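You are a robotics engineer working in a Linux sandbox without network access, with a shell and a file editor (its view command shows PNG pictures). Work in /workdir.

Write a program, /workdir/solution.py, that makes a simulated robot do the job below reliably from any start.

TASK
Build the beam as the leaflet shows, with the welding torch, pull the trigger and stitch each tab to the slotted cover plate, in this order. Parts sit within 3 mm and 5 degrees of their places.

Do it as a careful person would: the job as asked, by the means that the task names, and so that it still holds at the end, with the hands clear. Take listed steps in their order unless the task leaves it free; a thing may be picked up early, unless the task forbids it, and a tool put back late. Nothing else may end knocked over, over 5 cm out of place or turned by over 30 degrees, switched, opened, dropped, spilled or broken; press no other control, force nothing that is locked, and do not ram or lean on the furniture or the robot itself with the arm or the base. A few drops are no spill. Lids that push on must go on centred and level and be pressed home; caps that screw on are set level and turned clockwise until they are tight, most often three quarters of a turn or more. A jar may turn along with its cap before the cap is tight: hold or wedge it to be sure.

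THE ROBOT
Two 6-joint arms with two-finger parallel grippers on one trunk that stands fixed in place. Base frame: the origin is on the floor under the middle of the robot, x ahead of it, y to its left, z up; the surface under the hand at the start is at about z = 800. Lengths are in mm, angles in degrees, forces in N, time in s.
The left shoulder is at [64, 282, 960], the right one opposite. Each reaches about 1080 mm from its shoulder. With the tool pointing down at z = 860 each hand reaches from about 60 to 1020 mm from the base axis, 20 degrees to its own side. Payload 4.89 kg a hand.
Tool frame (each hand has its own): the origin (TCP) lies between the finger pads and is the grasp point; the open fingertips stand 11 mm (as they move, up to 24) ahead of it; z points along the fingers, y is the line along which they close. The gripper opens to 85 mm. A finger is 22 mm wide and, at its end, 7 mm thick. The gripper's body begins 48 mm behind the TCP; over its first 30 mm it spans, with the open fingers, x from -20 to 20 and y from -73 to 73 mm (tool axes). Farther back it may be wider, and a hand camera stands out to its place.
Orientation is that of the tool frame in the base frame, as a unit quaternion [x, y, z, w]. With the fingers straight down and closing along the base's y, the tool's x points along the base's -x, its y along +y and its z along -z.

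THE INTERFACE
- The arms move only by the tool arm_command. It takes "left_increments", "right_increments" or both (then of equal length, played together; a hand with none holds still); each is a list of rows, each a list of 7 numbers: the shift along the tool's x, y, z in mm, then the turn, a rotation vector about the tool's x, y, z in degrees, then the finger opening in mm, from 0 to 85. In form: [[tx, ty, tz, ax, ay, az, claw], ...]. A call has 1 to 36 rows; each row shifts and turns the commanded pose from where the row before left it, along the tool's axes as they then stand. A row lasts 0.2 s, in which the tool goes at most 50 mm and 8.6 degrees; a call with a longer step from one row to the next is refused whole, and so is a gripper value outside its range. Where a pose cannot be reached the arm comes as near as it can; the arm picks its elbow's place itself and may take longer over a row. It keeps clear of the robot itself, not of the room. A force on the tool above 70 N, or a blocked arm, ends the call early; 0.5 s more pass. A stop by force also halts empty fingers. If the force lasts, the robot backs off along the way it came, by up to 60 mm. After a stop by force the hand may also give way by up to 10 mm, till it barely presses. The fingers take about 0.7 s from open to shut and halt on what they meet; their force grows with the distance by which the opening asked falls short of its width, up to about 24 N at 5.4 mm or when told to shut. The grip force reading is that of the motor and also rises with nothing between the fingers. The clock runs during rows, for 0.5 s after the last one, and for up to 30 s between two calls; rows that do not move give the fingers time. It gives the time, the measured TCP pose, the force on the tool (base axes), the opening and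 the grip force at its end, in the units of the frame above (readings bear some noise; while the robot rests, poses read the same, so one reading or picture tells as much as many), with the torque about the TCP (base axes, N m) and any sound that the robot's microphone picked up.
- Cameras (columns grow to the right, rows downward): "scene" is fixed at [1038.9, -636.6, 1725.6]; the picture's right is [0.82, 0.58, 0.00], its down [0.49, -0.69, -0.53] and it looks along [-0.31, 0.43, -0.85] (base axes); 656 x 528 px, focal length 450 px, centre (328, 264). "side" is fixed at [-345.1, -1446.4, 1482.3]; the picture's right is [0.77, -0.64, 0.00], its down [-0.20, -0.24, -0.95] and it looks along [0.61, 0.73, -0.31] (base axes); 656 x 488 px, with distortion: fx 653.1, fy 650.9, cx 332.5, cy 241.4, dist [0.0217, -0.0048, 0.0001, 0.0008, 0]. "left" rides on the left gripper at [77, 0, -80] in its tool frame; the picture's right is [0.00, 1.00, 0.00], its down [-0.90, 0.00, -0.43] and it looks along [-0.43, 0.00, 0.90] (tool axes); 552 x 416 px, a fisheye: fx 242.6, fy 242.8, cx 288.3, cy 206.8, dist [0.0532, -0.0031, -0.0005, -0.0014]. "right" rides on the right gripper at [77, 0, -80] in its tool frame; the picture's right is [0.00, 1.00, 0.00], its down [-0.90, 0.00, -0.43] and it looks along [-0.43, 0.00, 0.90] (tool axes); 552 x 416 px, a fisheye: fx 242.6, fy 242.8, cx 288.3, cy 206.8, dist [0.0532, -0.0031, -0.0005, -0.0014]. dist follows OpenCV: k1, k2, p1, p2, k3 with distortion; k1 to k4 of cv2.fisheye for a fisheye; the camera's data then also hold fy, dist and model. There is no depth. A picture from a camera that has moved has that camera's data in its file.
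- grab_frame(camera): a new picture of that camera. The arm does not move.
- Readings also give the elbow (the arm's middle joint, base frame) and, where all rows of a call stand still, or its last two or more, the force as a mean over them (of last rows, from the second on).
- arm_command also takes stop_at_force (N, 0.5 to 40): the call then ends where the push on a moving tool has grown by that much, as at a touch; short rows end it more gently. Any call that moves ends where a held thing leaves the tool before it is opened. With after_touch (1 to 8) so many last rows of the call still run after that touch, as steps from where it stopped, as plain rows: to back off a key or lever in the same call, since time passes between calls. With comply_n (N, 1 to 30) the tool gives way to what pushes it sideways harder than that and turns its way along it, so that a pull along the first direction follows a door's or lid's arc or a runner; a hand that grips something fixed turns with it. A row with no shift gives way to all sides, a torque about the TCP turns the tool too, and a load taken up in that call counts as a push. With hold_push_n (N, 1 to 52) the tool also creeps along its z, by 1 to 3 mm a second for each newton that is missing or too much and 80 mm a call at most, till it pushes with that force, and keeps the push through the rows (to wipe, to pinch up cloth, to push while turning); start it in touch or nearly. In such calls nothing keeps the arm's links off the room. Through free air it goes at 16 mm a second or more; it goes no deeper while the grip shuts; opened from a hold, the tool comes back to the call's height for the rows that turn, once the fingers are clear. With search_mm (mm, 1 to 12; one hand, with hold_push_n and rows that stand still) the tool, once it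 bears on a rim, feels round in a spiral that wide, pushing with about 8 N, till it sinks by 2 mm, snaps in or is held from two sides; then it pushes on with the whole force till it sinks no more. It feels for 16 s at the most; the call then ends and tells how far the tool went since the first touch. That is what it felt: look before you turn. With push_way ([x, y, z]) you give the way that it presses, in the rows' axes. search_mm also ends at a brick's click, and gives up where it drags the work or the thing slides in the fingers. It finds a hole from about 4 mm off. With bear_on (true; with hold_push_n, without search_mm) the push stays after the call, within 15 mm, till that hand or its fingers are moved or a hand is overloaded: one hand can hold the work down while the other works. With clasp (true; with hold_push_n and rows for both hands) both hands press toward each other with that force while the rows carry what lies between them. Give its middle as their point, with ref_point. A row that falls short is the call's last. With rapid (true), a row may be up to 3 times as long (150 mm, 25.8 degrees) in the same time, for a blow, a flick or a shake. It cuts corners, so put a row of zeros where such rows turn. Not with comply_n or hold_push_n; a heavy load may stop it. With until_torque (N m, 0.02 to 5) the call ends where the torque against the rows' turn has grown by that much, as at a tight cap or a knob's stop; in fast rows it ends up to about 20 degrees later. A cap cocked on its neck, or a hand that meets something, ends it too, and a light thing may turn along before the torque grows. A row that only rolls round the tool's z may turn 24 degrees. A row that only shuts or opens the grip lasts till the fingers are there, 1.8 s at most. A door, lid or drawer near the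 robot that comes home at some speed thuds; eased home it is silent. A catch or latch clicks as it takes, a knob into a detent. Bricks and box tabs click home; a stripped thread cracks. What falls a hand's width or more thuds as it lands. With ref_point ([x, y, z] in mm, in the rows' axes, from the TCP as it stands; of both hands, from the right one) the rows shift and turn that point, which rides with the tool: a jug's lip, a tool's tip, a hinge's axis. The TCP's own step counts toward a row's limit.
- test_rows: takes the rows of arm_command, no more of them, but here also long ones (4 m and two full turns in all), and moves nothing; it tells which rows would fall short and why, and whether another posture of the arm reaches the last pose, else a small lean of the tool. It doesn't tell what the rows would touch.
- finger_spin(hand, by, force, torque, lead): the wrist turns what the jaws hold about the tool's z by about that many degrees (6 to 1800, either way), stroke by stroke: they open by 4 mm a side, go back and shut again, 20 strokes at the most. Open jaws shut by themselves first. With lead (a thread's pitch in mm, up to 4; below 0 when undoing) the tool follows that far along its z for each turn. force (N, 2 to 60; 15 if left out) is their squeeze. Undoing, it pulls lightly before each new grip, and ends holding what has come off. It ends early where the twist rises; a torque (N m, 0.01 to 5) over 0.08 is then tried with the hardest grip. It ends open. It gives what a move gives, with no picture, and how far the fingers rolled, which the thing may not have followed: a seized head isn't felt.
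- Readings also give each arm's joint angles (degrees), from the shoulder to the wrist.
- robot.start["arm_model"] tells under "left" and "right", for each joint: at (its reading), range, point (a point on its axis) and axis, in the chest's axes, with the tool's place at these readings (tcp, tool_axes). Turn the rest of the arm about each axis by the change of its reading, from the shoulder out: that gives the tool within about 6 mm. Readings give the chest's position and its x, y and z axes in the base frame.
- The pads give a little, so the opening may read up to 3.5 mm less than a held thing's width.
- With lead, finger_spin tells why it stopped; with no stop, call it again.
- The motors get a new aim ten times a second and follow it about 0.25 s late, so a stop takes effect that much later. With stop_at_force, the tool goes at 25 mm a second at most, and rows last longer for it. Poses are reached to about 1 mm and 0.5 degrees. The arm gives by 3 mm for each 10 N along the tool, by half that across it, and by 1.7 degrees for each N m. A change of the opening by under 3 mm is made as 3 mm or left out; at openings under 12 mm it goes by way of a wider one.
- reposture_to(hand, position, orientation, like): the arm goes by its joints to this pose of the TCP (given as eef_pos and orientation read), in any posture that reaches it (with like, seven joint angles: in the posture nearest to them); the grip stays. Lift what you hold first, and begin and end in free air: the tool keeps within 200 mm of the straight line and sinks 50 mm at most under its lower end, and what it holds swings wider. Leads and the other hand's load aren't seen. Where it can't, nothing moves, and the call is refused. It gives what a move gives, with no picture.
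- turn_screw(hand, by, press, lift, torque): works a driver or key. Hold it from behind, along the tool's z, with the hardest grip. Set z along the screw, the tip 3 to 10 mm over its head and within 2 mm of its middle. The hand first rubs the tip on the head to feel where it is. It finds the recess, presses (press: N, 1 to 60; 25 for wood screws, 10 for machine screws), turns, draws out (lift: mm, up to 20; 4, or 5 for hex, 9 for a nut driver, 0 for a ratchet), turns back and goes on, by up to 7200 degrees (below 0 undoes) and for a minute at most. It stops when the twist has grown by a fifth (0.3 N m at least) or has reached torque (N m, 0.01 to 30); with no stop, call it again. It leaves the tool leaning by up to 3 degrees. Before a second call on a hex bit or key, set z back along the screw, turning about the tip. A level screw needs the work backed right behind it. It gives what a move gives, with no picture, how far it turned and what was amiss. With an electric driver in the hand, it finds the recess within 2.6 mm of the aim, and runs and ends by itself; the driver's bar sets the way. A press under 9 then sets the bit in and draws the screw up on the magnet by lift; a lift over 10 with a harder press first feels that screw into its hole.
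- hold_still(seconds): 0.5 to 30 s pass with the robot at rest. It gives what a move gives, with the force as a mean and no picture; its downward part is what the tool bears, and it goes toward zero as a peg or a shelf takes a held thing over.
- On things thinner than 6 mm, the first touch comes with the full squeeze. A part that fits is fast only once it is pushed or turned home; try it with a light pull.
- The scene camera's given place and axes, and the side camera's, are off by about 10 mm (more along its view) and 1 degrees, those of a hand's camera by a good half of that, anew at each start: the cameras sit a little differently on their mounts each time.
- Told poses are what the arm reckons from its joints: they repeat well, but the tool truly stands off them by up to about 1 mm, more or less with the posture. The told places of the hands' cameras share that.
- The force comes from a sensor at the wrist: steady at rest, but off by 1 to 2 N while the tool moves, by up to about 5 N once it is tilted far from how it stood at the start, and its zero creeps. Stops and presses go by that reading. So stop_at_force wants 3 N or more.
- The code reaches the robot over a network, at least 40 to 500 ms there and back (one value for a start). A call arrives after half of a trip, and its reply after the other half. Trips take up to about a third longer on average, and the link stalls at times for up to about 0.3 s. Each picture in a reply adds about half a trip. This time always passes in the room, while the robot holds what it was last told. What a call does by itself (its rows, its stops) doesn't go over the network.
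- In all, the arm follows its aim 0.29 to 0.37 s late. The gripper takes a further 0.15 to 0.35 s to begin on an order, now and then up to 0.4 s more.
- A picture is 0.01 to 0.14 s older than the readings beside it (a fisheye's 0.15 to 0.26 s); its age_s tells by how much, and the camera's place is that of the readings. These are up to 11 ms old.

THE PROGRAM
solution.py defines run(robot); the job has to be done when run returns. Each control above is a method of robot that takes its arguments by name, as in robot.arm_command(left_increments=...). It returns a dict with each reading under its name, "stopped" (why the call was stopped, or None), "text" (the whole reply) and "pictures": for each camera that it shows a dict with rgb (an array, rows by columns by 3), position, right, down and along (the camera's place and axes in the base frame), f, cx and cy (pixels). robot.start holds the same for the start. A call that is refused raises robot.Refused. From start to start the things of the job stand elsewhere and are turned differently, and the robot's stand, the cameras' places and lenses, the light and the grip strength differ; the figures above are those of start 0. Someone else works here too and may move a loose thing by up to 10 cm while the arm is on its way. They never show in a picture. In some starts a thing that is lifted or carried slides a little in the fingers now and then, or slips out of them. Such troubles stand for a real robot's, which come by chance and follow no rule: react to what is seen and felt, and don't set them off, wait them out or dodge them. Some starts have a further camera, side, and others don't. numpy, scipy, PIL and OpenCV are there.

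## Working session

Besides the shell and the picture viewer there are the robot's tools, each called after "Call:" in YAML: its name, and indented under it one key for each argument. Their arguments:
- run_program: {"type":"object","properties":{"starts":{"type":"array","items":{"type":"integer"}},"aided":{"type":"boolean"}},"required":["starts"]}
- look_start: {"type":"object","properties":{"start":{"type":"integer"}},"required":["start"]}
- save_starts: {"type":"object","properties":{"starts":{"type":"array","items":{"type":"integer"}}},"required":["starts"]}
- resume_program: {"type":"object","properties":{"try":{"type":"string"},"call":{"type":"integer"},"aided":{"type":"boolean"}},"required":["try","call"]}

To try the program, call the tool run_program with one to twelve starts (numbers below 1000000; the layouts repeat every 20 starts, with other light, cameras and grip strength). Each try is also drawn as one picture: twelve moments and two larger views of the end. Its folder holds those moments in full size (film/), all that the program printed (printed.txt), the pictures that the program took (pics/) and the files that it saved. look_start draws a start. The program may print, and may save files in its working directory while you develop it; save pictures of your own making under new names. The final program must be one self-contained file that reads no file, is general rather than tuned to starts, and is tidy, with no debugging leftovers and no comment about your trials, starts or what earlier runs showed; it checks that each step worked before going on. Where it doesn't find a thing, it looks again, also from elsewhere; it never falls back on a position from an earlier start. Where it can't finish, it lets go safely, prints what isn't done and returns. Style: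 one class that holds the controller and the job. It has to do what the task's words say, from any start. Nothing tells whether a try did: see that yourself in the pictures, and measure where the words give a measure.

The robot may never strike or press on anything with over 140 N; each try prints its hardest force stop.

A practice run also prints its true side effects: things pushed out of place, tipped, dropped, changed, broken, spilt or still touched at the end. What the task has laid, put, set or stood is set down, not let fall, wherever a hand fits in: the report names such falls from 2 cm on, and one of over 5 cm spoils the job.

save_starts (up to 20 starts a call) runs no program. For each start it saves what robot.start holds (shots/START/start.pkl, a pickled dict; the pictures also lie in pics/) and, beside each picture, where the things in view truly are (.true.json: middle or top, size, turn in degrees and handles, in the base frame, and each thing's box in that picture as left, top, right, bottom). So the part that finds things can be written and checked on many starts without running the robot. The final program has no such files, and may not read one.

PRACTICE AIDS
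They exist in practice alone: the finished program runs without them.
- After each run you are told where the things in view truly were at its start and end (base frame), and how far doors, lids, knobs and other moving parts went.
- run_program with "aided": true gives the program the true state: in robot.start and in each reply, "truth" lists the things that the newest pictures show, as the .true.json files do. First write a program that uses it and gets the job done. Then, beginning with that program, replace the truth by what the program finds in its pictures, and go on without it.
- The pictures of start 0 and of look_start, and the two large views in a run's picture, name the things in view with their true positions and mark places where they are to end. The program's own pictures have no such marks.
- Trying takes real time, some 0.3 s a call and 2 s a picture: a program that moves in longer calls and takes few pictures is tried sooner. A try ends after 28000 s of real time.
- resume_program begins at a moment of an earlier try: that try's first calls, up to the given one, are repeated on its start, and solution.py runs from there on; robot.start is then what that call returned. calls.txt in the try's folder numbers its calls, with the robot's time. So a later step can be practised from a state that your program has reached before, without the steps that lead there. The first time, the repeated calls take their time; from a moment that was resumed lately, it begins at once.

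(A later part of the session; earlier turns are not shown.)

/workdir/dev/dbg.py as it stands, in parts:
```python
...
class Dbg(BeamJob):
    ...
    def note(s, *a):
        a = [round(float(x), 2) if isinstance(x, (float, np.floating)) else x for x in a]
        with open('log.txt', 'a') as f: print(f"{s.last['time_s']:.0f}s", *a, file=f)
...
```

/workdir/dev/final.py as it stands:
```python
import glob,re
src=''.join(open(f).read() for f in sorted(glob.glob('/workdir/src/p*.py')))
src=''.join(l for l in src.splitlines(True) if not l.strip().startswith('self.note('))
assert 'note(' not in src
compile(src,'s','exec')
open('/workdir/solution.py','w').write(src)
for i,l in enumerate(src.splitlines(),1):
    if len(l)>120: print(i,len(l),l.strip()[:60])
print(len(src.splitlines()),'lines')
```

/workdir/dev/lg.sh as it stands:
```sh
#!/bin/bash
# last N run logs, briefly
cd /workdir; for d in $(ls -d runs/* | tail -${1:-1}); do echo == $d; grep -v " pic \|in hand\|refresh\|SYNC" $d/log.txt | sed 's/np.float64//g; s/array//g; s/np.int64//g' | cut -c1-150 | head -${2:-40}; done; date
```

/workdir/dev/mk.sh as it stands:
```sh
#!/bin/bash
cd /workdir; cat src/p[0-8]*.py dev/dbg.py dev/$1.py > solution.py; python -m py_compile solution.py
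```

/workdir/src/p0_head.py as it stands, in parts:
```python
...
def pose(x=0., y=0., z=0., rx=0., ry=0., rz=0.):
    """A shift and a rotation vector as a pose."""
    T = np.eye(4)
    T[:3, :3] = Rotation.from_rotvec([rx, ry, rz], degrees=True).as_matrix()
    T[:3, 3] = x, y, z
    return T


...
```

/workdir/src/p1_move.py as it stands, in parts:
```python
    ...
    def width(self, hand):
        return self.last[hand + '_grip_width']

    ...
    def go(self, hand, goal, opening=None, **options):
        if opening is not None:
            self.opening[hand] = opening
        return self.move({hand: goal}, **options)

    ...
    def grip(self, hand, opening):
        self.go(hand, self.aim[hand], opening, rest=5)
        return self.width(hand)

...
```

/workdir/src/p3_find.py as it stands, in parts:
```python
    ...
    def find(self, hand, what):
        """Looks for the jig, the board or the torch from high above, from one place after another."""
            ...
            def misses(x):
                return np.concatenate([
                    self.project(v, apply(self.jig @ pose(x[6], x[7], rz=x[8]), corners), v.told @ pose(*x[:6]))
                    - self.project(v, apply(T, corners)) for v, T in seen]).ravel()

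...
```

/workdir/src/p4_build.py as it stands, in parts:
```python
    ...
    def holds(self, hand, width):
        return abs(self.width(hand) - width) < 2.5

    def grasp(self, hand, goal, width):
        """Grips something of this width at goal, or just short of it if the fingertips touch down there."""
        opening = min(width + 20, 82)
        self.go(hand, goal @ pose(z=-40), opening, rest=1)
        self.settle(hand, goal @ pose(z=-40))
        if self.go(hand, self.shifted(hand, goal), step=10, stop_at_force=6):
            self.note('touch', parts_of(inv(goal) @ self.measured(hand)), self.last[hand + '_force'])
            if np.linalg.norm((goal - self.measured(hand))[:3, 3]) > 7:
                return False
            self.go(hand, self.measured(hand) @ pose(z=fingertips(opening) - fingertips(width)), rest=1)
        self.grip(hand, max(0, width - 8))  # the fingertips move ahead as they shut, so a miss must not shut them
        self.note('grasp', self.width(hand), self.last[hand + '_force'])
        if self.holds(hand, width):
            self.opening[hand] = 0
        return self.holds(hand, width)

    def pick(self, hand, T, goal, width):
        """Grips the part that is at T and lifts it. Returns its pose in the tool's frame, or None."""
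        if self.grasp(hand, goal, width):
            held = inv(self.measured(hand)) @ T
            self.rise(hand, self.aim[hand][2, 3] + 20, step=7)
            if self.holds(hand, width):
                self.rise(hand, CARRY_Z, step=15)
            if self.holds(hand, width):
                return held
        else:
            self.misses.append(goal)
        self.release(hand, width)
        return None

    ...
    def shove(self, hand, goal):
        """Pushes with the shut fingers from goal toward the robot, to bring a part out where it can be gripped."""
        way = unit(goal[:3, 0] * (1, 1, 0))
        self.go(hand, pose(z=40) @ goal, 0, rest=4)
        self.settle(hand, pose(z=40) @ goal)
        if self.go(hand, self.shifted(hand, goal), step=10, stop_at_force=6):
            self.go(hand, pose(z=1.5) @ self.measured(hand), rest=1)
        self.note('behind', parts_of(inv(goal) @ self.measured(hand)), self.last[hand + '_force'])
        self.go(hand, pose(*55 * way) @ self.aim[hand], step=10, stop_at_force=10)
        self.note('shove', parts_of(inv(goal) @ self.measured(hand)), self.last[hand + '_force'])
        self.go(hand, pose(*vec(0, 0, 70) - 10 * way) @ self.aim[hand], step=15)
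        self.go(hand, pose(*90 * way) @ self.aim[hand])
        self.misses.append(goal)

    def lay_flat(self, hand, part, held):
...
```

```bash
cd /workdir && cat dev/rd.py dev/dbg.py
```

```text
import glob, re, json
def run(robot):
    j = Dbg(robot)
    cases = json.load(open('/workdir/dev/cases.json'))
    c = min(cases.values(), key=lambda c: abs(c['t'] - robot.start['time_s']))
    d = pickle.load(open(c['v'], 'rb'))
    j.mount, j.jig, j.board = d['mount'], d['jig'], d['board']
    for p, st in zip(j.parts, d['states']): p.state = st
    part = [p for p in j.parts if p.state == 'loose'][0]
    j.release(d['hand'], part.thick)
    j.hand_for = lambda p, T, once=[1], old=j.hand_for: (once.pop() and d['hand']) if once else old(p, T)
    j.locate = lambda hand, part: (j.rise(hand, 1000), pose(*c['T']))[1] if c.get('T') else None
    import time; t0 = time.time(); old = j.look_at
    def look_at(*a, **k):
        if time.time() - t0 > 420: raise Trouble('dev time is up')
        return old(*a, **k)
    j.look_at = look_at
    j.build = lambda: j.fit_part(part)
    j.weld = lambda: None
    j.work()


import pickle, traceback
np.set_printoptions(suppress=True, precision=2, linewidth=200)
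class Dbg(BeamJob):
    count = 0; log = None
    def __init__(s, robot):
        if 'arm_model' not in robot.start: robot.start['arm_model'] = pickle.load(open('/workdir/shots/0/start.pkl', 'rb'))['arm_model']
        BeamJob.__init__(s, robot)
    def note(s, *a):
        a = [round(float(x), 2) if isinstance(x, (float, np.floating)) else x for x in a]
        with open('log.txt', 'a') as f: print(f"{s.last['time_s']:.0f}s", *a, file=f)
    def picture(s, hand):
        reply = s.robot.grab_frame(camera=hand); raw = reply['pictures'][hand]; s.truth = {t['name']: t for t in reply.get('truth') or []}
        v = s.view_of(raw, hand); s.count += 1
        d = dict(pic=raw, last={k: x for k, x in s.last.items() if k != 'pictures'}, hand=hand, mount=dict(s.mount), jig=s.jig, board=s.board, truth=s.truth, more=dict(torch=s.torch, T=getattr(s, 'T', None), in_left=s.in_left), states=[p.state for p in s.parts], by=[f.name for f in traceback.extract_stack()][-5:-1])
        pickle.dump(d, open(f'v{s.count:03d}.pkl', 'wb')); s.note('pic', s.count, hand, *d['by'][1:])
        return v
    def move(s, goals, *a, **k):
        st = BeamJob.move(s, goals, *a, **k)
        heard = [l for l in s.last['text'].split('\n') if l.startswith('heard') or 'reach' in l or 'leant' in l]
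        if (st and 'on the row' not in st) or heard: s.note('MOVE', st, heard, [f.name for f in traceback.extract_stack()][-5:-1])
        return st
    def watch(s, views, T, *a):
        T = BeamJob.watch(s, views, T, *a); s.T = T; s.check(T); return T
    def check(s, T):
        a, b, n = T[:3, :3].T
        o = ['   ypr', vec(heading(T) - 90, -np.degrees(np.arcsin(a[2])), np.degrees(np.arctan2(-b[2], n[2]))), 'H', T[:3, 3], 'tip', apply(T, TIP[:3, 3])]
        if getattr(s, 'checking', 0) and 'truth' in s.last:
            tr = {t['name']: t for c in ('scene', 'left') for t in s.robot.grab_frame(camera=c)['truth']}
            for name, p in (('torch trigger', (44.5, 22.7 - tr.get('torch trigger', {}).get('now', 0), 0)), ('gas nozzle', apply(TIP, (-31.5, 0, 0)))):
                if name in tr: o += [name[-7:], (vec(*tr[name]['centre']) - apply(T, p)) @ T[:3, :3], tr[name].get('now', '')]
        s.note(*o)
    def restore(s, path):
        d = pickle.load(open(path, 'rb'))
        for p, st in zip(s.parts, d.pop('states')): p.state = st
        d.pop('count', 0); s.__dict__.update(d)
    def keep(s, name):
        s.note('KEEP', name); pickle.dump({k: v for k, v in s.__dict__.items() if k not in ('robot', 'last', 'parts', 'truth')} | {'states': [p.state for p in s.parts]}, open(name + '.pkl', 'wb'))
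    def survey(s):
        s.park('right'); s.rise('left', 1000)
        for x in (-50, 50): s.look_at('left', apply(s.jig, vec(x, 0, 57)), 130, 0, 0, 85)
        a = s.aim['left']
        s.go('left', placed(pose(rz=25) @ pose(ry=-75) @ DOWN, s.jig[:3, 3] + (-60, 400, 260)), step=30, rest=2); s.picture('left')
        s.go('left', a, step=30)
    def see_work(s):
        v = BeamJob.see_work(s); s.note('  lag', *[(s.aim[h] - s.measured(h))[:3, 3] for h in HANDS])
        if 'torch trigger' in s.truth or 'welding torch' in s.truth: s.note('  truth', *[(k, s.truth[k]['centre']) for k in ('welding torch', 'gas nozzle') if k in s.truth], 'noz err', vec(*s.truth['gas nozzle']['centre']) - apply(v.tool @ s.in_left @ TIP, (-31.5, 0, 0)) if 'gas nozzle' in s.truth else '')
        return v
    def see_nozzle(s):
        v = BeamJob.see_nozzle(s)
        if getattr(s, 'both', 0) and s.width('right') < 60:
            r = s.picture('right'); w = SimpleNamespace(**vars(v)); w.screens = v.screens[:-1]
            things = [(m, inv(NECK) @ at) for m, at in TORCH[::2]]; G0 = v.tool @ s.in_left @ NECK
            G = s.ranked([r], things, G0, spread(rx=(30, 1), ry=(2, 1), rz=(1, .5)), 2.5)[0]
            G, sh = s.fit([w, r], things, G, (8,) * 6, (5, 4, 3, 2, 2)); T = G @ inv(NECK); s.in_left = inv(v.tool) @ T
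            a, b, n = T[:3, :3].T
            s.note('   BOTH ypr', vec(heading(T) - 90, -np.degrees(np.arcsin(a[2])), np.degrees(np.arctan2(-b[2], n[2]))), sh, 'in right', parts_of(TRIGGER_GRIP @ inv(r.tool) @ T))
        return v
```

```bash
cd /workdir && dev/mk.sh rd
```

```text
(no output)
```

Call:
resume_program:
  try: "096_start104"
  call: 290

```text
start 104: the program ran to its end; ended at 843 s after 77 calls; force stops 0; side effects: none; picture: runs/104_start104/film.png
truly, at the start (base frame, mm): long notched rail middle [715.0, 347.0, 829.0], turned 0.0 degrees; long notched rail middle [715.0, 307.0, 829.0], turned 0.0 degrees; short cross rib middle [634.0, 237.0, 831.0], turned -90.0 degrees; short cross rib middle [688.0, 237.0, 831.0], turned -90.0 degrees; short cross rib middle [742.0, 237.0, 831.0], turned -90.0 degrees; short cross rib middle [796.0, 237.0, 831.0], turned -90.0 degrees; slotted cover plate middle [715.0, 141.0, 827.0], turned 0.0 degrees; welding torch middle [845.0, -191.0, 814.0], turned -144.0 degrees; welding magnet middle [655.0, 426.0, 808.0], turned 10.0 degrees; magnetic earth clamp middle [645.0, 565.0, 831.0], turned -90.0 degrees; steel test coupon middle [650.0, -235.0, 803.0], turned -86.0 degrees; trigger mode dial middle [830.0, 545.0, 1068.0], turned to 0.0 degrees (shut 0.0, open 70.0); gas test button middle [833.0, 612.0, 985.0], slid to -0.0 (shut 0.0, open 4.0); steel test coupon middle [800.0, -244.0, 803.0], turned -88.0 degrees; beam jig middle [685.0, -35.0, 813.0], turned -90.0 degrees; current dial middle [830.0, 665.0, 1068.0], turned to 100.0 degrees (shut 0.0, open 200.0)
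truly, at the end (base frame, mm): long notched rail middle [665.0, -36.0, 832.0], turned 90.0 degrees; long notched rail middle [705.0, -36.0, 832.0], turned -90.0 degrees; short cross rib middle [684.0, -110.0, 834.0], turned 0.0 degrees; short cross rib middle [685.0, -61.0, 834.0], turned 0.0 degrees; short cross rib middle [685.0, -11.0, 834.0], turned 0.0 degrees; short cross rib middle [796.0, 237.0, 831.0], turned -90.0 degrees; slotted cover plate middle [715.0, 141.0, 827.0], turned 0.0 degrees; welding torch middle [845.0, -191.0, 814.0], turned -144.0 degrees; wire brush middle [645.0, -500.0, 820.0], turned 93.0 degrees; welding magnet middle [655.0, 426.0, 808.0], turned 10.0 degrees; magnetic earth clamp middle [645.0, 565.0, 831.0], turned -90.0 degrees; steel test coupon middle [650.0, -235.0, 803.0], turned -86.0 degrees; pliers middle [732.0, -462.0, 808.0], turned -82.0 degrees; beam parts board middle [715.0, 235.0, 812.0], turned -90.0 degrees
truly, parts that move: trigger mode dial turns from 0 (shut) to 70 (open) degrees: 0 at the start, 0 to 0 on the way, 0 at the end; gas test button slides from 0 (shut) to 4 (open) mm: -0 at the start, -0 to -0 on the way, -0 at the end; current dial turns from 0 (shut) to 200 (open) degrees: 100 at the start, 100 to 100 on the way, 100 at the end; torch trigger slides from 0 (shut) to 4 (open) mm: -0 at the start, -0 to -0 on the way, -0 at the end
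The beam is built, each tab is stitched and the torch is back in its place.
```

```bash
cd /workdir && dev/lg.sh 1 60
```

```text
== runs/104_start104
644s grips [('lay', 70, ([ 0., -5., 21.]), (6.0), (6.0)), ('lay', 70, ([ 0., -5., 29.]), (6.5), (6.5)), ('lay', 70, ([ 0., -5., 13.]), (11.5), (6.5)),
661s grasp 69.9 [-4.5, -1.3, 10.6]
682s set down [-0.62 -1.01 -0.82 -0.08 -0.15 -0.17] [0.0, -0.8, 0.1]
698s search [498.9  23.2] 0.75 [518.87  22.78 803.71 -69.57 -68.7   70.45]
740s   closer [519.05  22.72 803.57 -69.75 -68.47  70.63] 0.77
740s grips [('turn', 70, ([-0., -7., 16.]), (1.1), (1.1)), ('turn', 70, ([-0., -7.,  8.]), (1.6), (1.6)), ('turn', 70, ([-0., -7., 24.]), (1.6), (1.6)
763s grasp 69.9 [-3.3, 5.0, 12.5]
778s SHORT {'left': (([ 588.22,    5.24, 1006.45,  113.42,  -25.88,  112.04]), ([ 588.8 ,    6.4 , 1005.8 ,  111.34,  -34.76,  112.33]), [24.4, 41.4, 
784s stage [ 0.98 -0.54 -0.52  1.67 -3.82 -4.72] 0.79
801s grasp 4.1 [-0.3, -0.2, -0.1]
831s insert (0, 0) 1.0 [ 0.02  0.06 -0.95  0.15 -0.08 -0.05] [0.1, -0.3, 0.4]
838s seated [-1.43  0.11  2.85 -0.61  0.18 -0.06] 0.61
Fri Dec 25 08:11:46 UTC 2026
```

Call:
resume_program:
  try: "096_start100"
  call: 348

```text
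start 100: the program ran to its end; ended at 1073 s after 102 calls; force stops 1, the hardest at 70 N; side effects: none; picture: runs/105_start100/film.png
truly, at the start (base frame, mm): long notched rail middle [665.0, 197.0, 829.0], turned 0.0 degrees; long notched rail middle [665.0, 157.0, 829.0], turned 0.0 degrees; short cross rib middle [584.0, 87.0, 831.0], turned -90.0 degrees; short cross rib middle [638.0, 87.0, 831.0], turned -90.0 degrees; short cross rib middle [692.0, 87.0, 831.0], turned -90.0 degrees; short cross rib middle [746.0, 87.0, 831.0], turned -90.0 degrees; slotted cover plate middle [665.0, -9.0, 827.0], turned 0.0 degrees; welding torch middle [795.0, -341.0, 814.0], turned -144.0 degrees; welding magnet middle [605.0, 276.0, 808.0], turned 10.0 degrees; beam jig middle [635.0, -185.0, 813.0], turned -90.0 degrees; beam parts board middle [665.0, 85.0, 812.0], turned -90.0 degrees; trigger mode dial middle [780.0, 395.0, 1068.0], turned to 0.0 degrees (shut 0.0, open 70.0); steel test coupon middle [600.0, -385.0, 803.0], turned -86.0 degrees; magnetic earth clamp middle [595.0, 415.0, 831.0], turned -90.0 degrees; steel test coupon middle [682.0, -393.0, 803.0], turned -94.0 degrees; gas nozzle middle [770.0, -167.0, 813.0], turned -144.0 degrees
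truly, at the end (base frame, mm): long notched rail middle [615.0, -187.0, 832.0], turned -90.0 degrees; long notched rail middle [655.0, -188.0, 832.0], turned -90.0 degrees; short cross rib middle [635.0, -262.0, 834.0], turned 0.0 degrees; short cross rib middle [635.0, -213.0, 834.0], turned 0.0 degrees; short cross rib middle [635.0, -163.0, 834.0], turned 0.0 degrees; short cross rib middle [746.0, 87.0, 831.0], turned -90.0 degrees; slotted cover plate middle [666.0, -12.0, 827.0], turned 2.0 degrees; welding torch middle [795.0, -341.0, 814.0], turned -144.0 degrees; magnetic earth clamp middle [595.0, 415.0, 831.0], turned -90.0 degrees; steel test coupon middle [600.0, -385.0, 803.0], turned -86.0 degrees; welding magnet middle [605.0, 276.0, 808.0], turned 10.0 degrees; wire brush middle [595.0, -650.0, 820.0], turned 93.0 degrees; trigger mode dial middle [780.0, 395.0, 1068.0], turned to 0.0 degrees (shut 0.0, open 70.0); steel test coupon middle [682.0, -393.0, 803.0], turned -94.0 degrees; gas test button middle [782.0, 462.0, 985.0], slid to -0.0 (shut 0.0, open 4.0); current dial middle [780.0, 515.0, 1068.0], turned to 100.0 degrees (shut 0.0, open 200.0)
truly, parts that move: trigger mode dial turns from 0 (shut) to 70 (open) degrees: 0 at the start, 0 to 0 on the way, 0 at the end; gas test button slides from 0 (shut) to 4 (open) mm: -0 at the start, -0 to -0 on the way, -0 at the end; current dial turns from 0 (shut) to 200 (open) degrees: 100 at the start, 100 to 100 on the way, 100 at the end; torch trigger slides from 0 (shut) to 4 (open) mm: -0 at the start, -0 to -0 on the way, -0 at the end
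The beam is built, each tab is stitched and the torch is back in its place.
```

```bash
cd /workdir && dev/lg.sh 1 60
```

```text
== runs/105_start100
824s grips [('lay', 70, ([ 0.,  3., 30.]), (6.5), (6.5)), ('lay', 70, ([ 0.,  3., 38.]), (7.0), (7.0)), ('lay', 4, ([28.,  0., 24.]), (10.5), (10.5)),
839s grasp 70.0 [-0.3, 0.8, 4.6]
856s set down [-0.12 -0.49 -0.72  0.37  0.16 -0.06] [-0.5, -0.1, 0.9]
870s search [ 470.7 -126.7] 0.9 [ 453.23 -128.92  802.24   69.02   69.01   69.67]
911s   closer [ 453.14 -128.76  802.35   69.11   69.27   69.55] 0.88
911s grips [('turn', 70, ([ 0.,  7., 16.]), (1.0), (1.0)), ('turn', 70, ([0., 7., 8.]), (1.5), (1.5)), ('turn', 70, ([ 0.,  7., 24.]), (1.5), (1.5)), 
928s touch [ 0.54  0.11 -2.12  0.18  0.   -0.15] [-0.1, 0.2, 1.4]
932s grasp 70.0 [-0.6, 0.1, 3.1]
938s MOVE stopped in row 3 (left hand): the held thing left the tool; the commanded pose is now the measured one ['heard: thud'] ['fit_part', 'take', 
946s search [ 468.9 -128.6] 0.84 [ 449.46 -128.92  802.23   68.61   67.58   69.13]
987s   closer [ 449.48 -128.86  802.17   69.53   68.59   68.41] 0.87
987s grips [('turn', 70, ([ 0.,  7., 16.]), (1.0), (1.0)), ('turn', 70, ([0., 7., 8.]), (1.5), (1.5)), ('turn', 70, ([ 0.,  7., 24.]), (1.5), (1.5)), 
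1004s touch [ 0.17 -0.3  -2.52 -0.   -0.46 -0.09] [-0.2, -0.4, 1.6]
1008s grasp 70.0 [-0.5, 0.5, 2.8]
1024s stage [-0.48 -0.88  0.46 -0.26  0.3   0.48] 0.87
1037s grasp 3.9 [0.0, 0.0, 0.3]
1063s insert (0, 0) 1.0 [-0.04  0.15 -0.96 -0.15 -0.11  0.36] [0.2, 0.3, 0.6]
1068s seated [-0.02  0.44  0.68  0.01 -0.08 -0.27] 0.88
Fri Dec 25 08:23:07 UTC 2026
```

```bash
cd /workdir && grep -n -i "force\|stop" runs/105_start100/calls.txt | grep -v stop_at | head; head -3 runs/105_start100/calls.txt; grep -n "MOVE" runs/096_start100/log.txt | cut -c1-220
```

```text
1 2.2 s arm_command
2 4.4 s arm_command
3 4.7 s grab_frame
57:248s MOVE stopped in row 1 (left hand): the held thing left the tool; the commanded pose is now the measured one [] ['turn_up', 'grasp', 'grip', 'go']
91:421s MOVE stopped in row 1 (left hand): the force on the tool passed its limit at 70 N (the readings are from after the stop); the commanded pose is now the measured one [] ['pick', 'grasp', 'grip', 'go']
105:502s MOVE stopped in row 1 (left hand): the held thing left the tool; the commanded pose is now the measured one [] ['pick', 'grasp', 'grip', 'go']
```

Call:
resume_program:
  try: "096_start101"
  call: 285

```text
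start 101: the program ran to its end; ended at 1066 s after 110 calls; force stops 0; side effects: none; picture: runs/106_start101/film.png
truly, at the start (base frame, mm): long notched rail middle [615.0, 297.0, 829.0], turned 0.0 degrees; long notched rail middle [615.0, 257.0, 829.0], turned 0.0 degrees; short cross rib middle [534.0, 187.0, 831.0], turned -90.0 degrees; short cross rib middle [588.0, 187.0, 831.0], turned -90.0 degrees; short cross rib middle [642.0, 187.0, 831.0], turned -90.0 degrees; short cross rib middle [696.0, 187.0, 831.0], turned -90.0 degrees; slotted cover plate middle [615.0, 91.0, 827.0], turned 0.0 degrees; welding torch middle [745.0, -241.0, 814.0], turned -144.0 degrees; steel test coupon middle [550.0, -285.0, 803.0], turned -86.0 degrees; beam jig middle [585.0, -85.0, 813.0], turned -90.0 degrees; steel test coupon middle [713.0, -313.0, 803.0], turned -113.0 degrees; torch trigger middle [761.0, -318.0, 815.0], slid to -0.0 (shut 0.0, open 4.0); beam parts board middle [615.0, 185.0, 812.0], turned -90.0 degrees; gas nozzle middle [720.0, -67.0, 813.0], turned -144.0 degrees; welding magnet middle [555.0, 376.0, 808.0], turned 10.0 degrees; trigger mode dial middle [730.0, 495.0, 1068.0], turned to 0.0 degrees (shut 0.0, open 70.0)
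truly, at the end (base frame, mm): long notched rail middle [565.0, -85.0, 832.0], turned -90.0 degrees; long notched rail middle [605.0, -85.0, 832.0], turned -90.0 degrees; short cross rib middle [584.0, -161.0, 834.0], turned 0.0 degrees; short cross rib middle [585.0, -110.0, 834.0], turned 0.0 degrees; short cross rib middle [584.0, -61.0, 834.0], turned 0.0 degrees; short cross rib middle [585.0, -11.0, 834.0], turned 180.0 degrees; slotted cover plate middle [615.0, 91.0, 827.0], turned 1.0 degrees; welding torch middle [745.0, -241.0, 814.0], turned -144.0 degrees; welding magnet middle [555.0, 376.0, 808.0], turned 10.0 degrees; magnetic earth clamp middle [545.0, 515.0, 831.0], turned -90.0 degrees; wire brush middle [545.0, -550.0, 820.0], turned 93.0 degrees; steel test coupon middle [550.0, -285.0, 803.0], turned -86.0 degrees; trigger mode dial middle [730.0, 495.0, 1068.0], turned to 0.0 degrees (shut 0.0, open 70.0); pliers middle [632.0, -512.0, 808.0], turned -82.0 degrees; gas test button middle [733.0, 562.0, 985.0], slid to -0.0 (shut 0.0, open 4.0); current dial middle [730.0, 615.0, 1068.0], turned to 100.0 degrees (shut 0.0, open 200.0)
truly, parts that move: torch trigger slides from 0 (shut) to 4 (open) mm: -0 at the start, -0 to -0 on the way, -0 at the end; trigger mode dial turns from 0 (shut) to 70 (open) degrees: 0 at the start, 0 to 0 on the way, 0 at the end; gas test button slides from 0 (shut) to 4 (open) mm: -0 at the start, -0 to -0 on the way, -0 at the end; current dial turns from 0 (shut) to 200 (open) degrees: 100 at the start, 100 to 100 on the way, 100 at the end
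The beam is built, each tab is stitched and the torch is back in its place.
```

```bash
cd /workdir && dev/lg.sh 1 60
```

```text
== runs/106_start101
757s search [642.2  93.3] 0.84 [637.61 103.12 832.3  -49.35 -94.3   95.2 ]
800s   closer [637.6  103.09 832.17 -47.24 -91.67  96.58] 0.84
800s grips [('turn', 70, ([ 0., -7., 16.]), (1.0), (1.0)), ('turn', 70, ([ 0., -7.,  8.]), (1.5), (1.5)), ('turn', 70, ([ 0., -7., 24.]), (1.5), (1.5)
816s grasp 69.9 [-3.0, 2.2, 10.9]
820s MOVE stopped in row 5 (left hand): the held thing left the tool; the commanded pose is now the measured one [] ['take', 'pick', 'rise', 'go']
836s search [624.3  93.4] 0.82 [638.71 104.92 832.07 -47.04 -94.57  97.24]
879s   closer [638.7  104.86 831.99 -47.14 -94.95  97.07] 0.84
879s grips [('turn', 70, ([ 0., -7., 16.]), (1.1), (1.1)), ('turn', 70, ([ 0., -7.,  8.]), (1.6), (1.6)), ('turn', 70, ([ 0., -7., 24.]), (1.6), (1.6)
900s grasp 69.9 [-4.4, 1.8, 13.3]
904s MOVE stopped in row 5 (left hand): the held thing left the tool; the commanded pose is now the measured one [] ['take', 'pick', 'rise', 'go']
918s search [625.9  95.1] 0.81 [656.37 100.12 832.47 -52.35 -91.7   91.37]
961s   closer [656.37 100.11 832.38 -51.84 -90.96  91.78] 0.83
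961s grips [('turn', 70, ([ 0., -7., 16.]), (1.0), (1.0)), ('turn', 70, ([ 0., -7.,  8.]), (1.5), (1.5)), ('turn', 70, ([ 0., -7., 24.]), (1.5), (1.5)
982s grasp 69.9 [-1.0, 0.2, 3.1]
999s SHORT {'left': (([ 592.43,    3.81, 1005.9 ,  113.99,  -25.35,  113.42]), ([ 592.4 ,    4.5 , 1005.8 ,  113.52,  -31.86,  114.51]), [26.3, 41.9, 
1006s stage [ 0.64  1.88  0.92  2.28 -1.79 -2.01] 0.65
1026s grasp 4.0 [2.1, -2.9, 0.9]
1054s insert (0, 0) 3.2 [-0.63  0.21 -3.24  0.05 -0.25  0.12] [-0.1, -0.4, 3.5]
1061s seated [-0.67  0.08  2.47 -0.72  0.09 -0.3 ] 0.73
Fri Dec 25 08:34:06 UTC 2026
```

```bash
cd /workdir && cat src/p3_find.py | sed -n 1,150p; ls runs/103_start103 | head -30; head -5 runs/103_start103/calls.txt; grep -n " 220\.[0-9] s" runs/096_start103/calls.txt; dev/lg.sh 4 40 | head -40
```

```text
    # ------------------------------------------------------------------ finding

    def candidates(self, view, probes, height, centre, radius, yaws, count=16):
        """Likely poses on the table of a thing whose plan view shows each probe's cue (cue, x, y, length, width)."""
        cell = 2.5
        ticks = np.arange(-radius, radius + cell, cell)
        plan = np.stack([*np.meshgrid(ticks, ticks), np.full((len(ticks),) * 2, height)], -1)
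        found = []
        for yaw in yaws:
            T = pose(centre[0], centre[1], TABLE_Z, rz=yaw)
            pixels = self.project(view, apply(T, plan))
            photo = cv2.GaussianBlur(self.sample(view.rgb, pixels), (0, 0), .7)
            eye = apply(inv(T), self.camera(view)[:3, 3])
            steep = np.linalg.norm(plan - eye, axis=2) < 2.3 * eye[2]
            inside = (self.in_picture(view, pixels) & steep).astype(np.float32)
            tint = photo / (photo.sum(2, keepdims=True) + .15)
            tint /= np.median(tint[inside > 0], axis=0) if inside.any() else 1
            cues = {'dark': lambda: np.clip((.65 - photo.max(2)) / .3, 0, 1),
                    'red': lambda: np.clip((tint[..., 0] - tint[..., 1:].max(2) - .15) / .5, 0, 1),
                    'blue': lambda: np.clip((tint[..., 2] - tint[..., :2].max(2) - .1) / .35, 0, 1),
                    'wood': lambda: np.clip((tint[..., 0] - tint[..., 2] - .1) / .2, 0, 1),
                    'bare': lambda: np.clip((.3 - tint[..., 0] + tint[..., 2]) / .2, 0, 1),
                    'end': lambda: np.tanh(np.linalg.norm(cv2.Sobel(photo, -1, 1, 0), axis=2) / .7),
                    'side': lambda: np.tanh(np.linalg.norm(cv2.Sobel(photo, -1, 0, 1), axis=2) / .7)}
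            cues = {name: cues[name]() * inside for name in {probe[0] for probe in probes}}
            score = 0
            for name, x, y, length, width in probes:
                mean = cv2.blur(cues[name], (max(1, round(length / cell)), max(1, round(width / cell))))
                mean = cv2.warpAffine(mean, np.float32([[1, 0, -x / cell], [0, 1, -y / cell]]), mean.shape[::-1])
                score = score + np.sqrt(np.maximum(mean, 0))
            peaks = np.argwhere(score == cv2.dilate(score, np.ones((9, 9), np.uint8)))
            for row, column in sorted(peaks, key=lambda p: -score[p[0], p[1]])[:3]:
                found.append((score[row, column], T @ pose(ticks[column], ticks[row])))
        return distinct(found, count)

    @staticmethod
    def rectangle(length, width):
        """Probes for the four sides of a rectangle."""
        return ([('side', x * length / 4, y * width / 2, length / 2, 4) for x in (-1, 1) for y in (-1, 1)]
                + [('end', x * length / 2, 0, 4, width) for x in (-1, 1)])

    def track(self, view, things, T, rough, screens=()):
        """Fits things that stand on the table near the pose T; if that is rough, shifts and turns are tried first."""
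        if rough:
            T = self.best_of([view], things, T, spread(x=(12.5, 2.5), y=(12.5, 2.5), rz=(7.5, 1.5)), 1.5, screens)
        return self.fit([view], things, T, (10, 10, 0, 0, 0, 5), (4, 3, 2, 2), screens)

    def things_of(self, what):
        """The (model, pose) things that make up the jig, the board or the lying torch as they are now."""
        if what == 'jig':
            return [(JIG, HERE)] + [(part.model, part.place) for part in self.parts if part.state == 'placed']
        if what == 'board':
            return [(BOARD, HERE)] + [(part.model, part.home) for part in self.parts if part.state == 'waiting']
        return [(model, LYING @ at) for model, at in TORCH]

    def spot(self, view, what):
        """Searches all of this view for the jig, the board or the torch. False if it is not there."""
        rounds, height = [[HERE]], 10
        if what == 'jig':
            probes, yaws = self.rectangle(240, 120), np.arange(0, 180, 4)
            probes += [('dark', x, 0, 100, 100) for x in (-55, 55)] + [('red', x, 0, 25, 60) for x in (-97, 97)]
        elif what == 'board':
            probes, yaws, rounds = self.rectangle(230, 260), np.arange(-90, 90, 4), [[HERE, pose(rz=180)]]
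            for cue, margin in (('wood', -5), ('bare', 6)):
                probes += [probe for s in (-1, 1)
                           for probe in ((cue, s * (115 + margin), 0, 8, 240), (cue, 0, s * (130 + margin), 210, 8))]
        else:
            probes = [('dark', -20, 0, 60, 24), ('dark', 45, 0, 60, 24), ('red', 44, 23, 32, 5), ('blue', 87, 0, 8, 24)]
            yaws, height = np.arange(0, 360, 4), 20
            if self.torch_home is not None:
                rounds.append([propped(pitch) for pitch in (5, 9, 13)])
        best, merit, things = None, .62, self.things_of(what)
        candidates = self.candidates(view, probes, height, view.tool[:2, 3], 420, yaws)
        for flips in rounds:
            for rank, T in enumerate(candidates):
                for flip in flips:
                    fitted = self.track(view, things, T @ flip, True)[0]
                    free, share = self.fit([view], things, fitted, (10, 10, 6, 1.5, 1.5, 3), (6, 4, 3, 2, 2))
                    fitted = fitted @ pose(*parts_of(inv(fitted) @ free) * (1, 1, 0, 0, 0, 1))
                    share -= .01 * rank + 8 / (len(self.outline(view, things, fitted)[0]) + 1)  # few edges prove little
                    self.note('  try', share)
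                    if share > merit:
                        best, merit = fitted, share
                if merit > .74:
                    break
            self.note('spot', what, merit)
            if best is not None:
                setattr(self, what, best @ pose(rz=180) if what == 'jig' and best[1, 0] < 0 else best)
                return True
        return False

    def find(self, hand, what):
        """Looks for the jig, the board or the torch from high above, from one place after another."""
        known = getattr(self, what)
        first = vec(*LOOKOUTS[what]) if known is None else known[:2, 3]
        farthest = (800 if first[1] < -200 else 720, 280)
        self.rise(hand, 960)
        for offset in ((0, 0), (-70, -90), (-70, 90), (90, 0), (-160, 0)):
            if self.spot(self.look_from(hand, pose(*np.minimum(first + offset, farthest), 1100) @ DOWN), what):
                return
        raise Trouble(f'the {what} was not found')

    def refresh(self, view, what, screens=()):
        """Measures the jig, the board or the torch anew in a close view; False if it is not about where it was."""
        for rough in (False, True):
            T, share = self.track(view, self.things_of(what), getattr(self, what), rough, screens)
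            self.note('refresh', what, parts_of(inv(getattr(self, what)) @ T)[[0, 1, 5]], share)
            if share > .62:
                setattr(self, what, T)
                return True
        return False

    def calibrate(self, hand):
        """Finds how the hand's camera truly sits on its mount, from several views of the empty jig."""
        jig = [(JIG, HERE)]
        changes = spread(x=(15, 3), y=(15, 3), z=(8, 8), rz=(1.5, 1.5))
        corners = JIG.points[::20]
        for attempt in range(3):
            self.mount[hand] = HERE
            if attempt or self.jig is None:
                self.find(hand, 'jig')
            seen = []
            for yaw, tilt, along, distance in ((0, 0, 0, 210), (-90, 0, 30, 190), (0, 0, 90, 165), (0, -25, 0, 210),
                                               (0, 0, -90, 165), (80, 0, -30, 190)):
                view = self.look_at(hand, apply(self.jig, vec(along, 0, 12)), distance, yaw, tilt, 85)
                T = self.best_of([view], jig, self.jig, changes, 2)
                T, share = self.fit([view], jig, T, (10, 10, 10, 1, 1, 2))
                if share > .5:
                    seen.append((view, T))
            if len(seen) < 5:
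                continue

            def misses(x):
                return np.concatenate([
                    self.project(v, apply(self.jig @ pose(x[6], x[7], rz=x[8]), corners), v.told @ pose(*x[:6]))
                    - self.project(v, apply(T, corners)) for v, T in seen]).ravel()

            x = least_squares(misses, np.zeros(9), loss='soft_l1').x
            self.mount[hand], T = pose(*x[:6]), self.jig @ pose(x[6], x[7], rz=x[8])
            views = [view for view, _ in seen]
            for _ in range(2):
                T = self.fit(views, jig, T, (10, 10, .3, 0, 0, 2), (3, 2, 2), calibrate=True)[0]
            singles = [self.fit([view], jig, T, (5, 5, 0, 0, 0, 2), (3, 2)) for view in views]
            if all(share > .6 and np.linalg.norm(single[:3, 3] - T[:3, 3]) < 1.2 for single, share in singles):
                self.jig = placed(T, [*T[:2, 3], TABLE_Z])
                return
        raise Trouble(f'the {hand} camera could not be calibrated')
calls.txt
film
film.png
log.txt
pics
printed.txt
solution.py
v001.pkl
v002.pkl
v003.pkl
v004.pkl
v005.pkl
v006.pkl
v007.pkl
v008.pkl
v009.pkl
v010.pkl
v011.pkl
v012.pkl
v013.pkl
v014.pkl
v015.pkl
v016.pkl
v017.pkl
v018.pkl
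v019.pkl
v020.pkl
v021.pkl
v022.pkl
v023.pkl
1 2.1 s arm_command
2 4.5 s arm_command
3 4.9 s grab_frame
4 11.9 s arm_command
5 12.2 s grab_frame
96:96 220.2 s arm_command
== runs/103_start103
226s grips [('shove', 0, ([112.,  18.,  33.]), (20), 20), ('turn', 40, ([25.,  8., 22.]), (99.7), (3.7)), ('turn', 40, ([38.,  8., 22.]), (100.2), (4.
246s behind [-0.01 -0.07 -0.24  0.   -0.04  0.12] [-0.8, -0.1, 1.1]
247s shove [ 0.96  0.42 -1.97 -0.06 -0.39 -0.22] [-1.2, -0.2, 0.6]
261s search [641.4 212. ] 0.94 [604.55 230.6  810.88  60.75   0.54   1.  ]
303s   closer [604.55 230.6  811.11  60.63   0.55   0.99] 0.92
303s grips [('shove', 0, ([112.,  18.,  33.]), (25), 20), ('lay', 40, ([-87.,   8.,  22.]), (85.2), (11.2)), ('turn', 40, ([-62.,   8.,  22.]), (101.2
328s behind [ 0.3  -0.68  0.24  0.21  0.08  0.11] [-1.0, -0.2, 0.7]
330s shove [ 29.04   0.01 -12.57  -0.34   0.19   0.33] [-2.5, -0.3, 3.3]
344s search [606.6 209.7] 0.85 [575.82 231.43 810.62  65.79   1.71   2.89]
386s   closer [575.77 231.93 811.67  68.12   1.7    2.95] 0.84
386s grips [('lay', 40, ([-87.,   8.,  22.]), (10.4), (10.4)), ('lay', 40, ([-87.,  13.,  20.]), (11.9), (11.9)), ('lay', 40, ([-75.,   8.,  22.]), (1
412s touch [ -0.34   0.05 -14.86  -0.33  -0.18  -0.21] [-0.1, -0.6, 2.1]
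426s search [489.6 211.3] 0.81 [575.27 232.92 817.8   80.98   1.76   3.88]
468s   closer [575.42 231.74 811.7   68.16   1.72   3.1 ] 0.82
468s grips [('lay', 40, ([-75.,   8.,  22.]), (14.9), (9.9)), ('lay', 40, ([-87.,   8.,  22.]), (15.4), (10.4)), ('lay', 40, ([-87.,  13.,  20.]), (16
490s touch [  0.22   0.17 -14.79  -0.29  -0.04   0.11] [-1.7, -0.5, 1.8]
504s search [501.3 211.3] 0.8 [574.72 232.44 816.6   77.51   2.47   3.29]
== runs/104_start104
644s grips [('lay', 70, ([ 0., -5., 21.]), (6.0), (6.0)), ('lay', 70, ([ 0., -5., 29.]), (6.5), (6.5)), ('lay', 70, ([ 0., -5., 13.]), (11.5), (6.5)),
661s grasp 69.9 [-4.5, -1.3, 10.6]
682s set down [-0.62 -1.01 -0.82 -0.08 -0.15 -0.17] [0.0, -0.8, 0.1]
698s search [498.9  23.2] 0.75 [518.87  22.78 803.71 -69.57 -68.7   70.45]
740s   closer [519.05  22.72 803.57 -69.75 -68.47  70.63] 0.77
740s grips [('turn', 70, ([-0., -7., 16.]), (1.1), (1.1)), ('turn', 70, ([-0., -7.,  8.]), (1.6), (1.6)), ('turn', 70, ([-0., -7., 24.]), (1.6), (1.6)
763s grasp 69.9 [-3.3, 5.0, 12.5]
778s SHORT {'left': (([ 588.22,    5.24, 1006.45,  113.42,  -25.88,  112.04]), ([ 588.8 ,    6.4 , 1005.8 ,  111.34,  -34.76,  112.33]), [24.4, 41.4, 
784s stage [ 0.98 -0.54 -0.52  1.67 -3.82 -4.72] 0.79
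801s grasp 4.1 [-0.3, -0.2, -0.1]
831s insert (0, 0) 1.0 [ 0.02  0.06 -0.95  0.15 -0.08 -0.05] [0.1, -0.3, 0.4]
838s seated [-1.43  0.11  2.85 -0.61  0.18 -0.06] 0.61
== runs/105_start100
824s grips [('lay', 70, ([ 0.,  3., 30.]), (6.5), (6.5)), ('lay', 70, ([ 0.,  3., 38.]), (7.0), (7.0)), ('lay', 4, ([28.,  0., 24.]), (10.5), (10.5)),
839s grasp 70.0 [-0.3, 0.8, 4.6]
856s set down [-0.12 -0.49 -0.72  0.37  0.16 -0.06] [-0.5, -0.1, 0.9]
870s search [ 470.7 -126.7] 0.9 [ 453.23 -128.92  802.24   69.02   69.01   69.67]
911s   closer [ 453.14 -128.76  802.35   69.11   69.27   69.55] 0.88
911s grips [('turn', 70, ([ 0.,  7., 16.]), (1.0), (1.0)), ('turn', 70, ([0., 7., 8.]), (1.5), (1.5)), ('turn', 70, ([ 0.,  7., 24.]), (1.5), (1.5)), 
928s touch [ 0.54  0.11 -2.12  0.18  0.   -0.15] [-0.1, 0.2, 1.4]
932s grasp 70.0 [-0.6, 0.1, 3.1]
```

```bash
cd /workdir && python - <<'E'
p='src/p4_build.py'; s=open(p).read()
old=s[s.index("        self.grip(hand, max(0, width - 8))"):s.index("    def pick(self")]
new='''        if width > 8:  # the fingertips move ahead as they shut, so a miss must not shut them all the way
            self.grip(hand, width - 8)
            if not self.holds(hand, width):
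                return False
        self.grip(hand, 0)
        self.note('grasp', self.width(hand), self.last[hand + '_force'])
        return self.holds(hand, width)

'''
s=s.replace(old,new)
s=s.replace('''        self.go(hand, pose(*90 * way) @ self.aim[hand])
        self.misses.append(goal)
''','''        self.misses.append(goal)
        self.find(hand, 'board')
''')
open(p,'w').write(s)
E
sed -i 's/> 420: raise/> 900: raise/' dev/rd.py; dev/mk.sh rd; grep -n "def grasp" -A 20 src/p4_build.py
```

```text
86:    def grasp(self, hand, goal, width):
87-        """Grips something of this width at goal, or just short of it if the fingertips touch down there."""
88-        opening = min(width + 20, 82)
89-        self.go(hand, goal @ pose(z=-40), opening, rest=1)
90-        self.settle(hand, goal @ pose(z=-40))
91-        if self.go(hand, self.shifted(hand, goal), step=10, stop_at_force=6):
92-            self.note('touch', parts_of(inv(goal) @ self.measured(hand)), self.last[hand + '_force'])
93-            if np.linalg.norm((goal - self.measured(hand))[:3, 3]) > 7:
94-                return False
95-            self.go(hand, self.measured(hand) @ pose(z=fingertips(opening) - fingertips(width)), rest=1)
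96-        if width > 8:  # the fingertips move ahead as they shut, so a miss must not shut them all the way
97-            self.grip(hand, width - 8)
98-            if not self.holds(hand, width):
99-                return False
100-        self.grip(hand, 0)
101-        self.note('grasp', self.width(hand), self.last[hand + '_force'])
102-        return self.holds(hand, width)
103-
104-    def pick(self, hand, T, goal, width):
105-        """Grips the part that is at T and lifts it. Returns its pose in the tool's frame, or None."""
106-        if self.grasp(hand, goal, width):
```

Call:
resume_program:
  try: "096_start103"
  call: 96

```text
start 103: the program ran to its end; ended at 730 s after 183 calls; force stops 0; side effects: none; picture: runs/107_start103/film.png
truly, at the start (base frame, mm): long notched rail middle [615.0, 247.0, 829.0], turned 0.0 degrees; long notched rail middle [615.0, 207.0, 829.0], turned 0.0 degrees; short cross rib middle [534.0, 137.0, 831.0], turned -90.0 degrees; short cross rib middle [588.0, 137.0, 831.0], turned -90.0 degrees; short cross rib middle [642.0, 137.0, 831.0], turned -90.0 degrees; short cross rib middle [696.0, 137.0, 831.0], turned -90.0 degrees; slotted cover plate middle [615.0, 41.0, 827.0], turned 0.0 degrees; welding torch middle [745.0, -291.0, 814.0], turned -144.0 degrees; steel test coupon middle [550.0, -335.0, 803.0], turned -86.0 degrees; beam jig middle [585.0, -135.0, 813.0], turned -90.0 degrees; beam parts board middle [615.0, 135.0, 812.0], turned -90.0 degrees; trigger mode dial middle [730.0, 445.0, 1068.0], turned to 0.0 degrees (shut 0.0, open 70.0); welding magnet middle [555.0, 326.0, 808.0], turned 10.0 degrees; steel test coupon middle [693.0, -368.0, 803.0], turned -99.0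 degrees; gas nozzle middle [720.0, -117.0, 813.0], turned -144.0 degrees; torch trigger middle [761.0, -368.0, 815.0], slid to -0.0 (shut 0.0, open 4.0)
truly, at the end (base frame, mm): long notched rail middle [565.0, -136.0, 832.0], turned 90.0 degrees; long notched rail middle [605.0, -136.0, 832.0], turned -90.0 degrees; short cross rib middle [530.0, 133.0, 831.0], turned -89.0 degrees; short cross rib middle [584.0, 134.0, 831.0], turned -89.0 degrees; short cross rib middle [638.0, 135.0, 831.0], turned -89.0 degrees; short cross rib middle [692.0, 136.0, 831.0], turned -89.0 degrees; slotted cover plate middle [613.0, 39.0, 827.0], turned 1.0 degrees; welding torch middle [745.0, -291.0, 814.0], turned -144.0 degrees; magnetic earth clamp middle [545.0, 465.0, 831.0], turned -90.0 degrees; welding magnet middle [555.0, 326.0, 808.0], turned 10.0 degrees; steel test coupon middle [550.0, -335.0, 803.0], turned -86.0 degrees; wire brush middle [545.0, -600.0, 820.0], turned 93.0 degrees; trigger mode dial middle [730.0, 445.0, 1068.0], turned to 0.0 degrees (shut 0.0, open 70.0); gas test button middle [733.0, 512.0, 985.0], slid to -0.0 (shut 0.0, open 4.0); current dial middle [730.0, 565.0, 1068.0], turned to 100.0 degrees (shut 0.0, open 200.0); pliers middle [632.0, -562.0, 808.0], turned -82.0 degrees
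truly, parts that move: trigger mode dial turns from 0 (shut) to 70 (open) degrees: 0 at the start, 0 to 0 on the way, 0 at the end; torch trigger slides from 0 (shut) to 4 (open) mm: -0 at the start, -0 to -0 on the way, -0 at the end; gas test button slides from 0 (shut) to 4 (open) mm: -0 at the start, -0 to -0 on the way, -0 at the end; current dial turns from 0 (shut) to 200 (open) degrees: 100 at the start, 100 to 100 on the way, 100 at the end; welder power switch turns from 0 (shut) to 90 (open) degrees: 90 at the start, 90 to 90 on the way, 90 at the end
The beam is built, each tab is stitched and the torch is back in its place.
```

```bash
cd /workdir && dev/lg.sh 1 80 | grep -v "  try"
```

```text
== runs/107_start103
226s grips [('shove', 0, ([112.,  18.,  33.]), (20), 20), ('turn', 40, ([25.,  8., 22.]), (99.7), (3.7)), ('turn', 40, ([38.,  8., 22.]), (100.2), (4.
246s behind [-0.1   0.13 -0.2   0.21  0.08 -0.03] [-0.8, -0.1, 1.1]
250s shove [ 49.73  -0.38 -19.72  -0.47  -0.15   0.09] [3.8, 1.3, 3.6]
255s spot board 0.86
270s search [614.7 134.6] 0.84 [ 564.35  234.91  811.75    0.12  100.75 -148.21]
312s   closer [ 564.31  234.88  812.03   -0.    101.02 -148.05] 0.84
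312s grips [('lay', 40, ([75., -8., 22.]), (9.9), (9.9)), ('lay', 40, ([87., -8., 22.]), (10.4), (10.4)), ('lay', 40, ([ 87., -13.,  20.]), (11.9), (1
334s touch [-0.25  0.87 -4.67 -0.43 -0.21 -0.09] [-0.9, -0.4, 0.5]
354s search [489.5 218.4] 0.83 [564.72 234.4  811.8   67.85  -0.55   0.49]
396s   closer [564.68 234.48 812.14  68.49  -0.51   0.41] 0.83
396s grips [('lay', 40, ([-75.,   8.,  22.]), (14.9), (9.9)), ('lay', 40, ([-87.,   8.,  22.]), (15.4), (10.4)), ('lay', 40, ([-87.,  13.,  20.]), (16
417s touch [ 0.23  0.92 -5.08 -0.09  0.09 -0.32] [-0.6, -0.8, 2.2]
423s grasp 39.6 [0.4, -2.6, -0.1]
444s set down [ 0.07 -0.43 -0.37 -0.02 -0.05 -0.08] [-0.5, -0.1, -1.1]
461s search [398.4   1.3] 0.93 [411.43 -74.38 801.94 -68.58 -68.02  69.75]
503s   closer [411.18 -74.47 802.85 -71.22 -70.6   68.11] 0.89
503s grips [('turn', 40, ([-25., -12.,  20.]), (2.2), (2.2)), ('turn', 40, ([ 25., -12.,  20.]), (2.2), (2.2)), ('turn', 40, ([-25., -13.,  20.]), (2.
533s touch [-0.04 -0.05 -4.02  0.08  0.08 -0.15] [-0.2, -1.0, 1.1]
554s search [392.2 -99.1] 0.94 [476.93 -76.49 802.92 -69.33 -68.18  68.48]
596s   closer [477.04 -76.51 802.5  -69.18 -67.76  68.75] 0.94
596s grips [('turn', 40, ([-25., -13.,  20.]), (2.2), (2.2)), ('turn', 40, ([ 25., -13.,  20.]), (2.2), (2.2)), ('turn', 40, ([-25., -13.,  20.]), (2.
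619s touch [-0.24 -0.5  -2.99  0.    0.    0.23] [1.3, -1.1, 2.1]
625s grasp 39.9 [0.2, 0.4, 1.5]
644s stage [ 0.3  -2.37 -0.41 -0.01  0.19 -0.01] 0.76
662s grasp 4.0 [-1.6, 0.7, 0.4]
685s insert (0, 0) 5.0 [-1.03  0.13 -4.99 -0.22  0.59 -0.35] [-0.5, -0.3, 0.7]
694s insert (0.8, 0) 5.4 [ 0.17  0.33 -5.4  -0.14  0.35 -0.11] [0.0, -0.1, 0.9]
704s insert (-0.8, 0) 4.9 [-0.12  0.03 -4.89  0.19  0.02  0.29] [0.0, 0.4, 0.5]
713s insert (1.6, 0) 5.5 [ 0.17 -0.27 -5.5   0.03  0.35  0.37] [0.0, -0.3, 0.7]
717s insert (-1.6, 0) 0.1 [ 0.6  -0.39 -0.09  0.03 -0.14 -0.11] [0.9, 4.8, 0.4]
725s seated [-0.31  0.47  0.29 -0.03 -0.29  0.19] 0.84
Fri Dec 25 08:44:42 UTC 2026
```

```bash
cd /workdir && python dev/final.py && cp solution.py final_108.py && rm -rf src_bak_108 && cp -r src src_bak_108 && python -m pyflakes solution.py 2>/dev/null; grep -n "open(\|pickle\|truth\|import " solution.py
```

```text
1410 lines
6:from types import SimpleNamespace
8:import cv2
9:import numpy as np
10:from scipy.optimize import least_squares
11:from scipy.spatial.transform import Rotation
```

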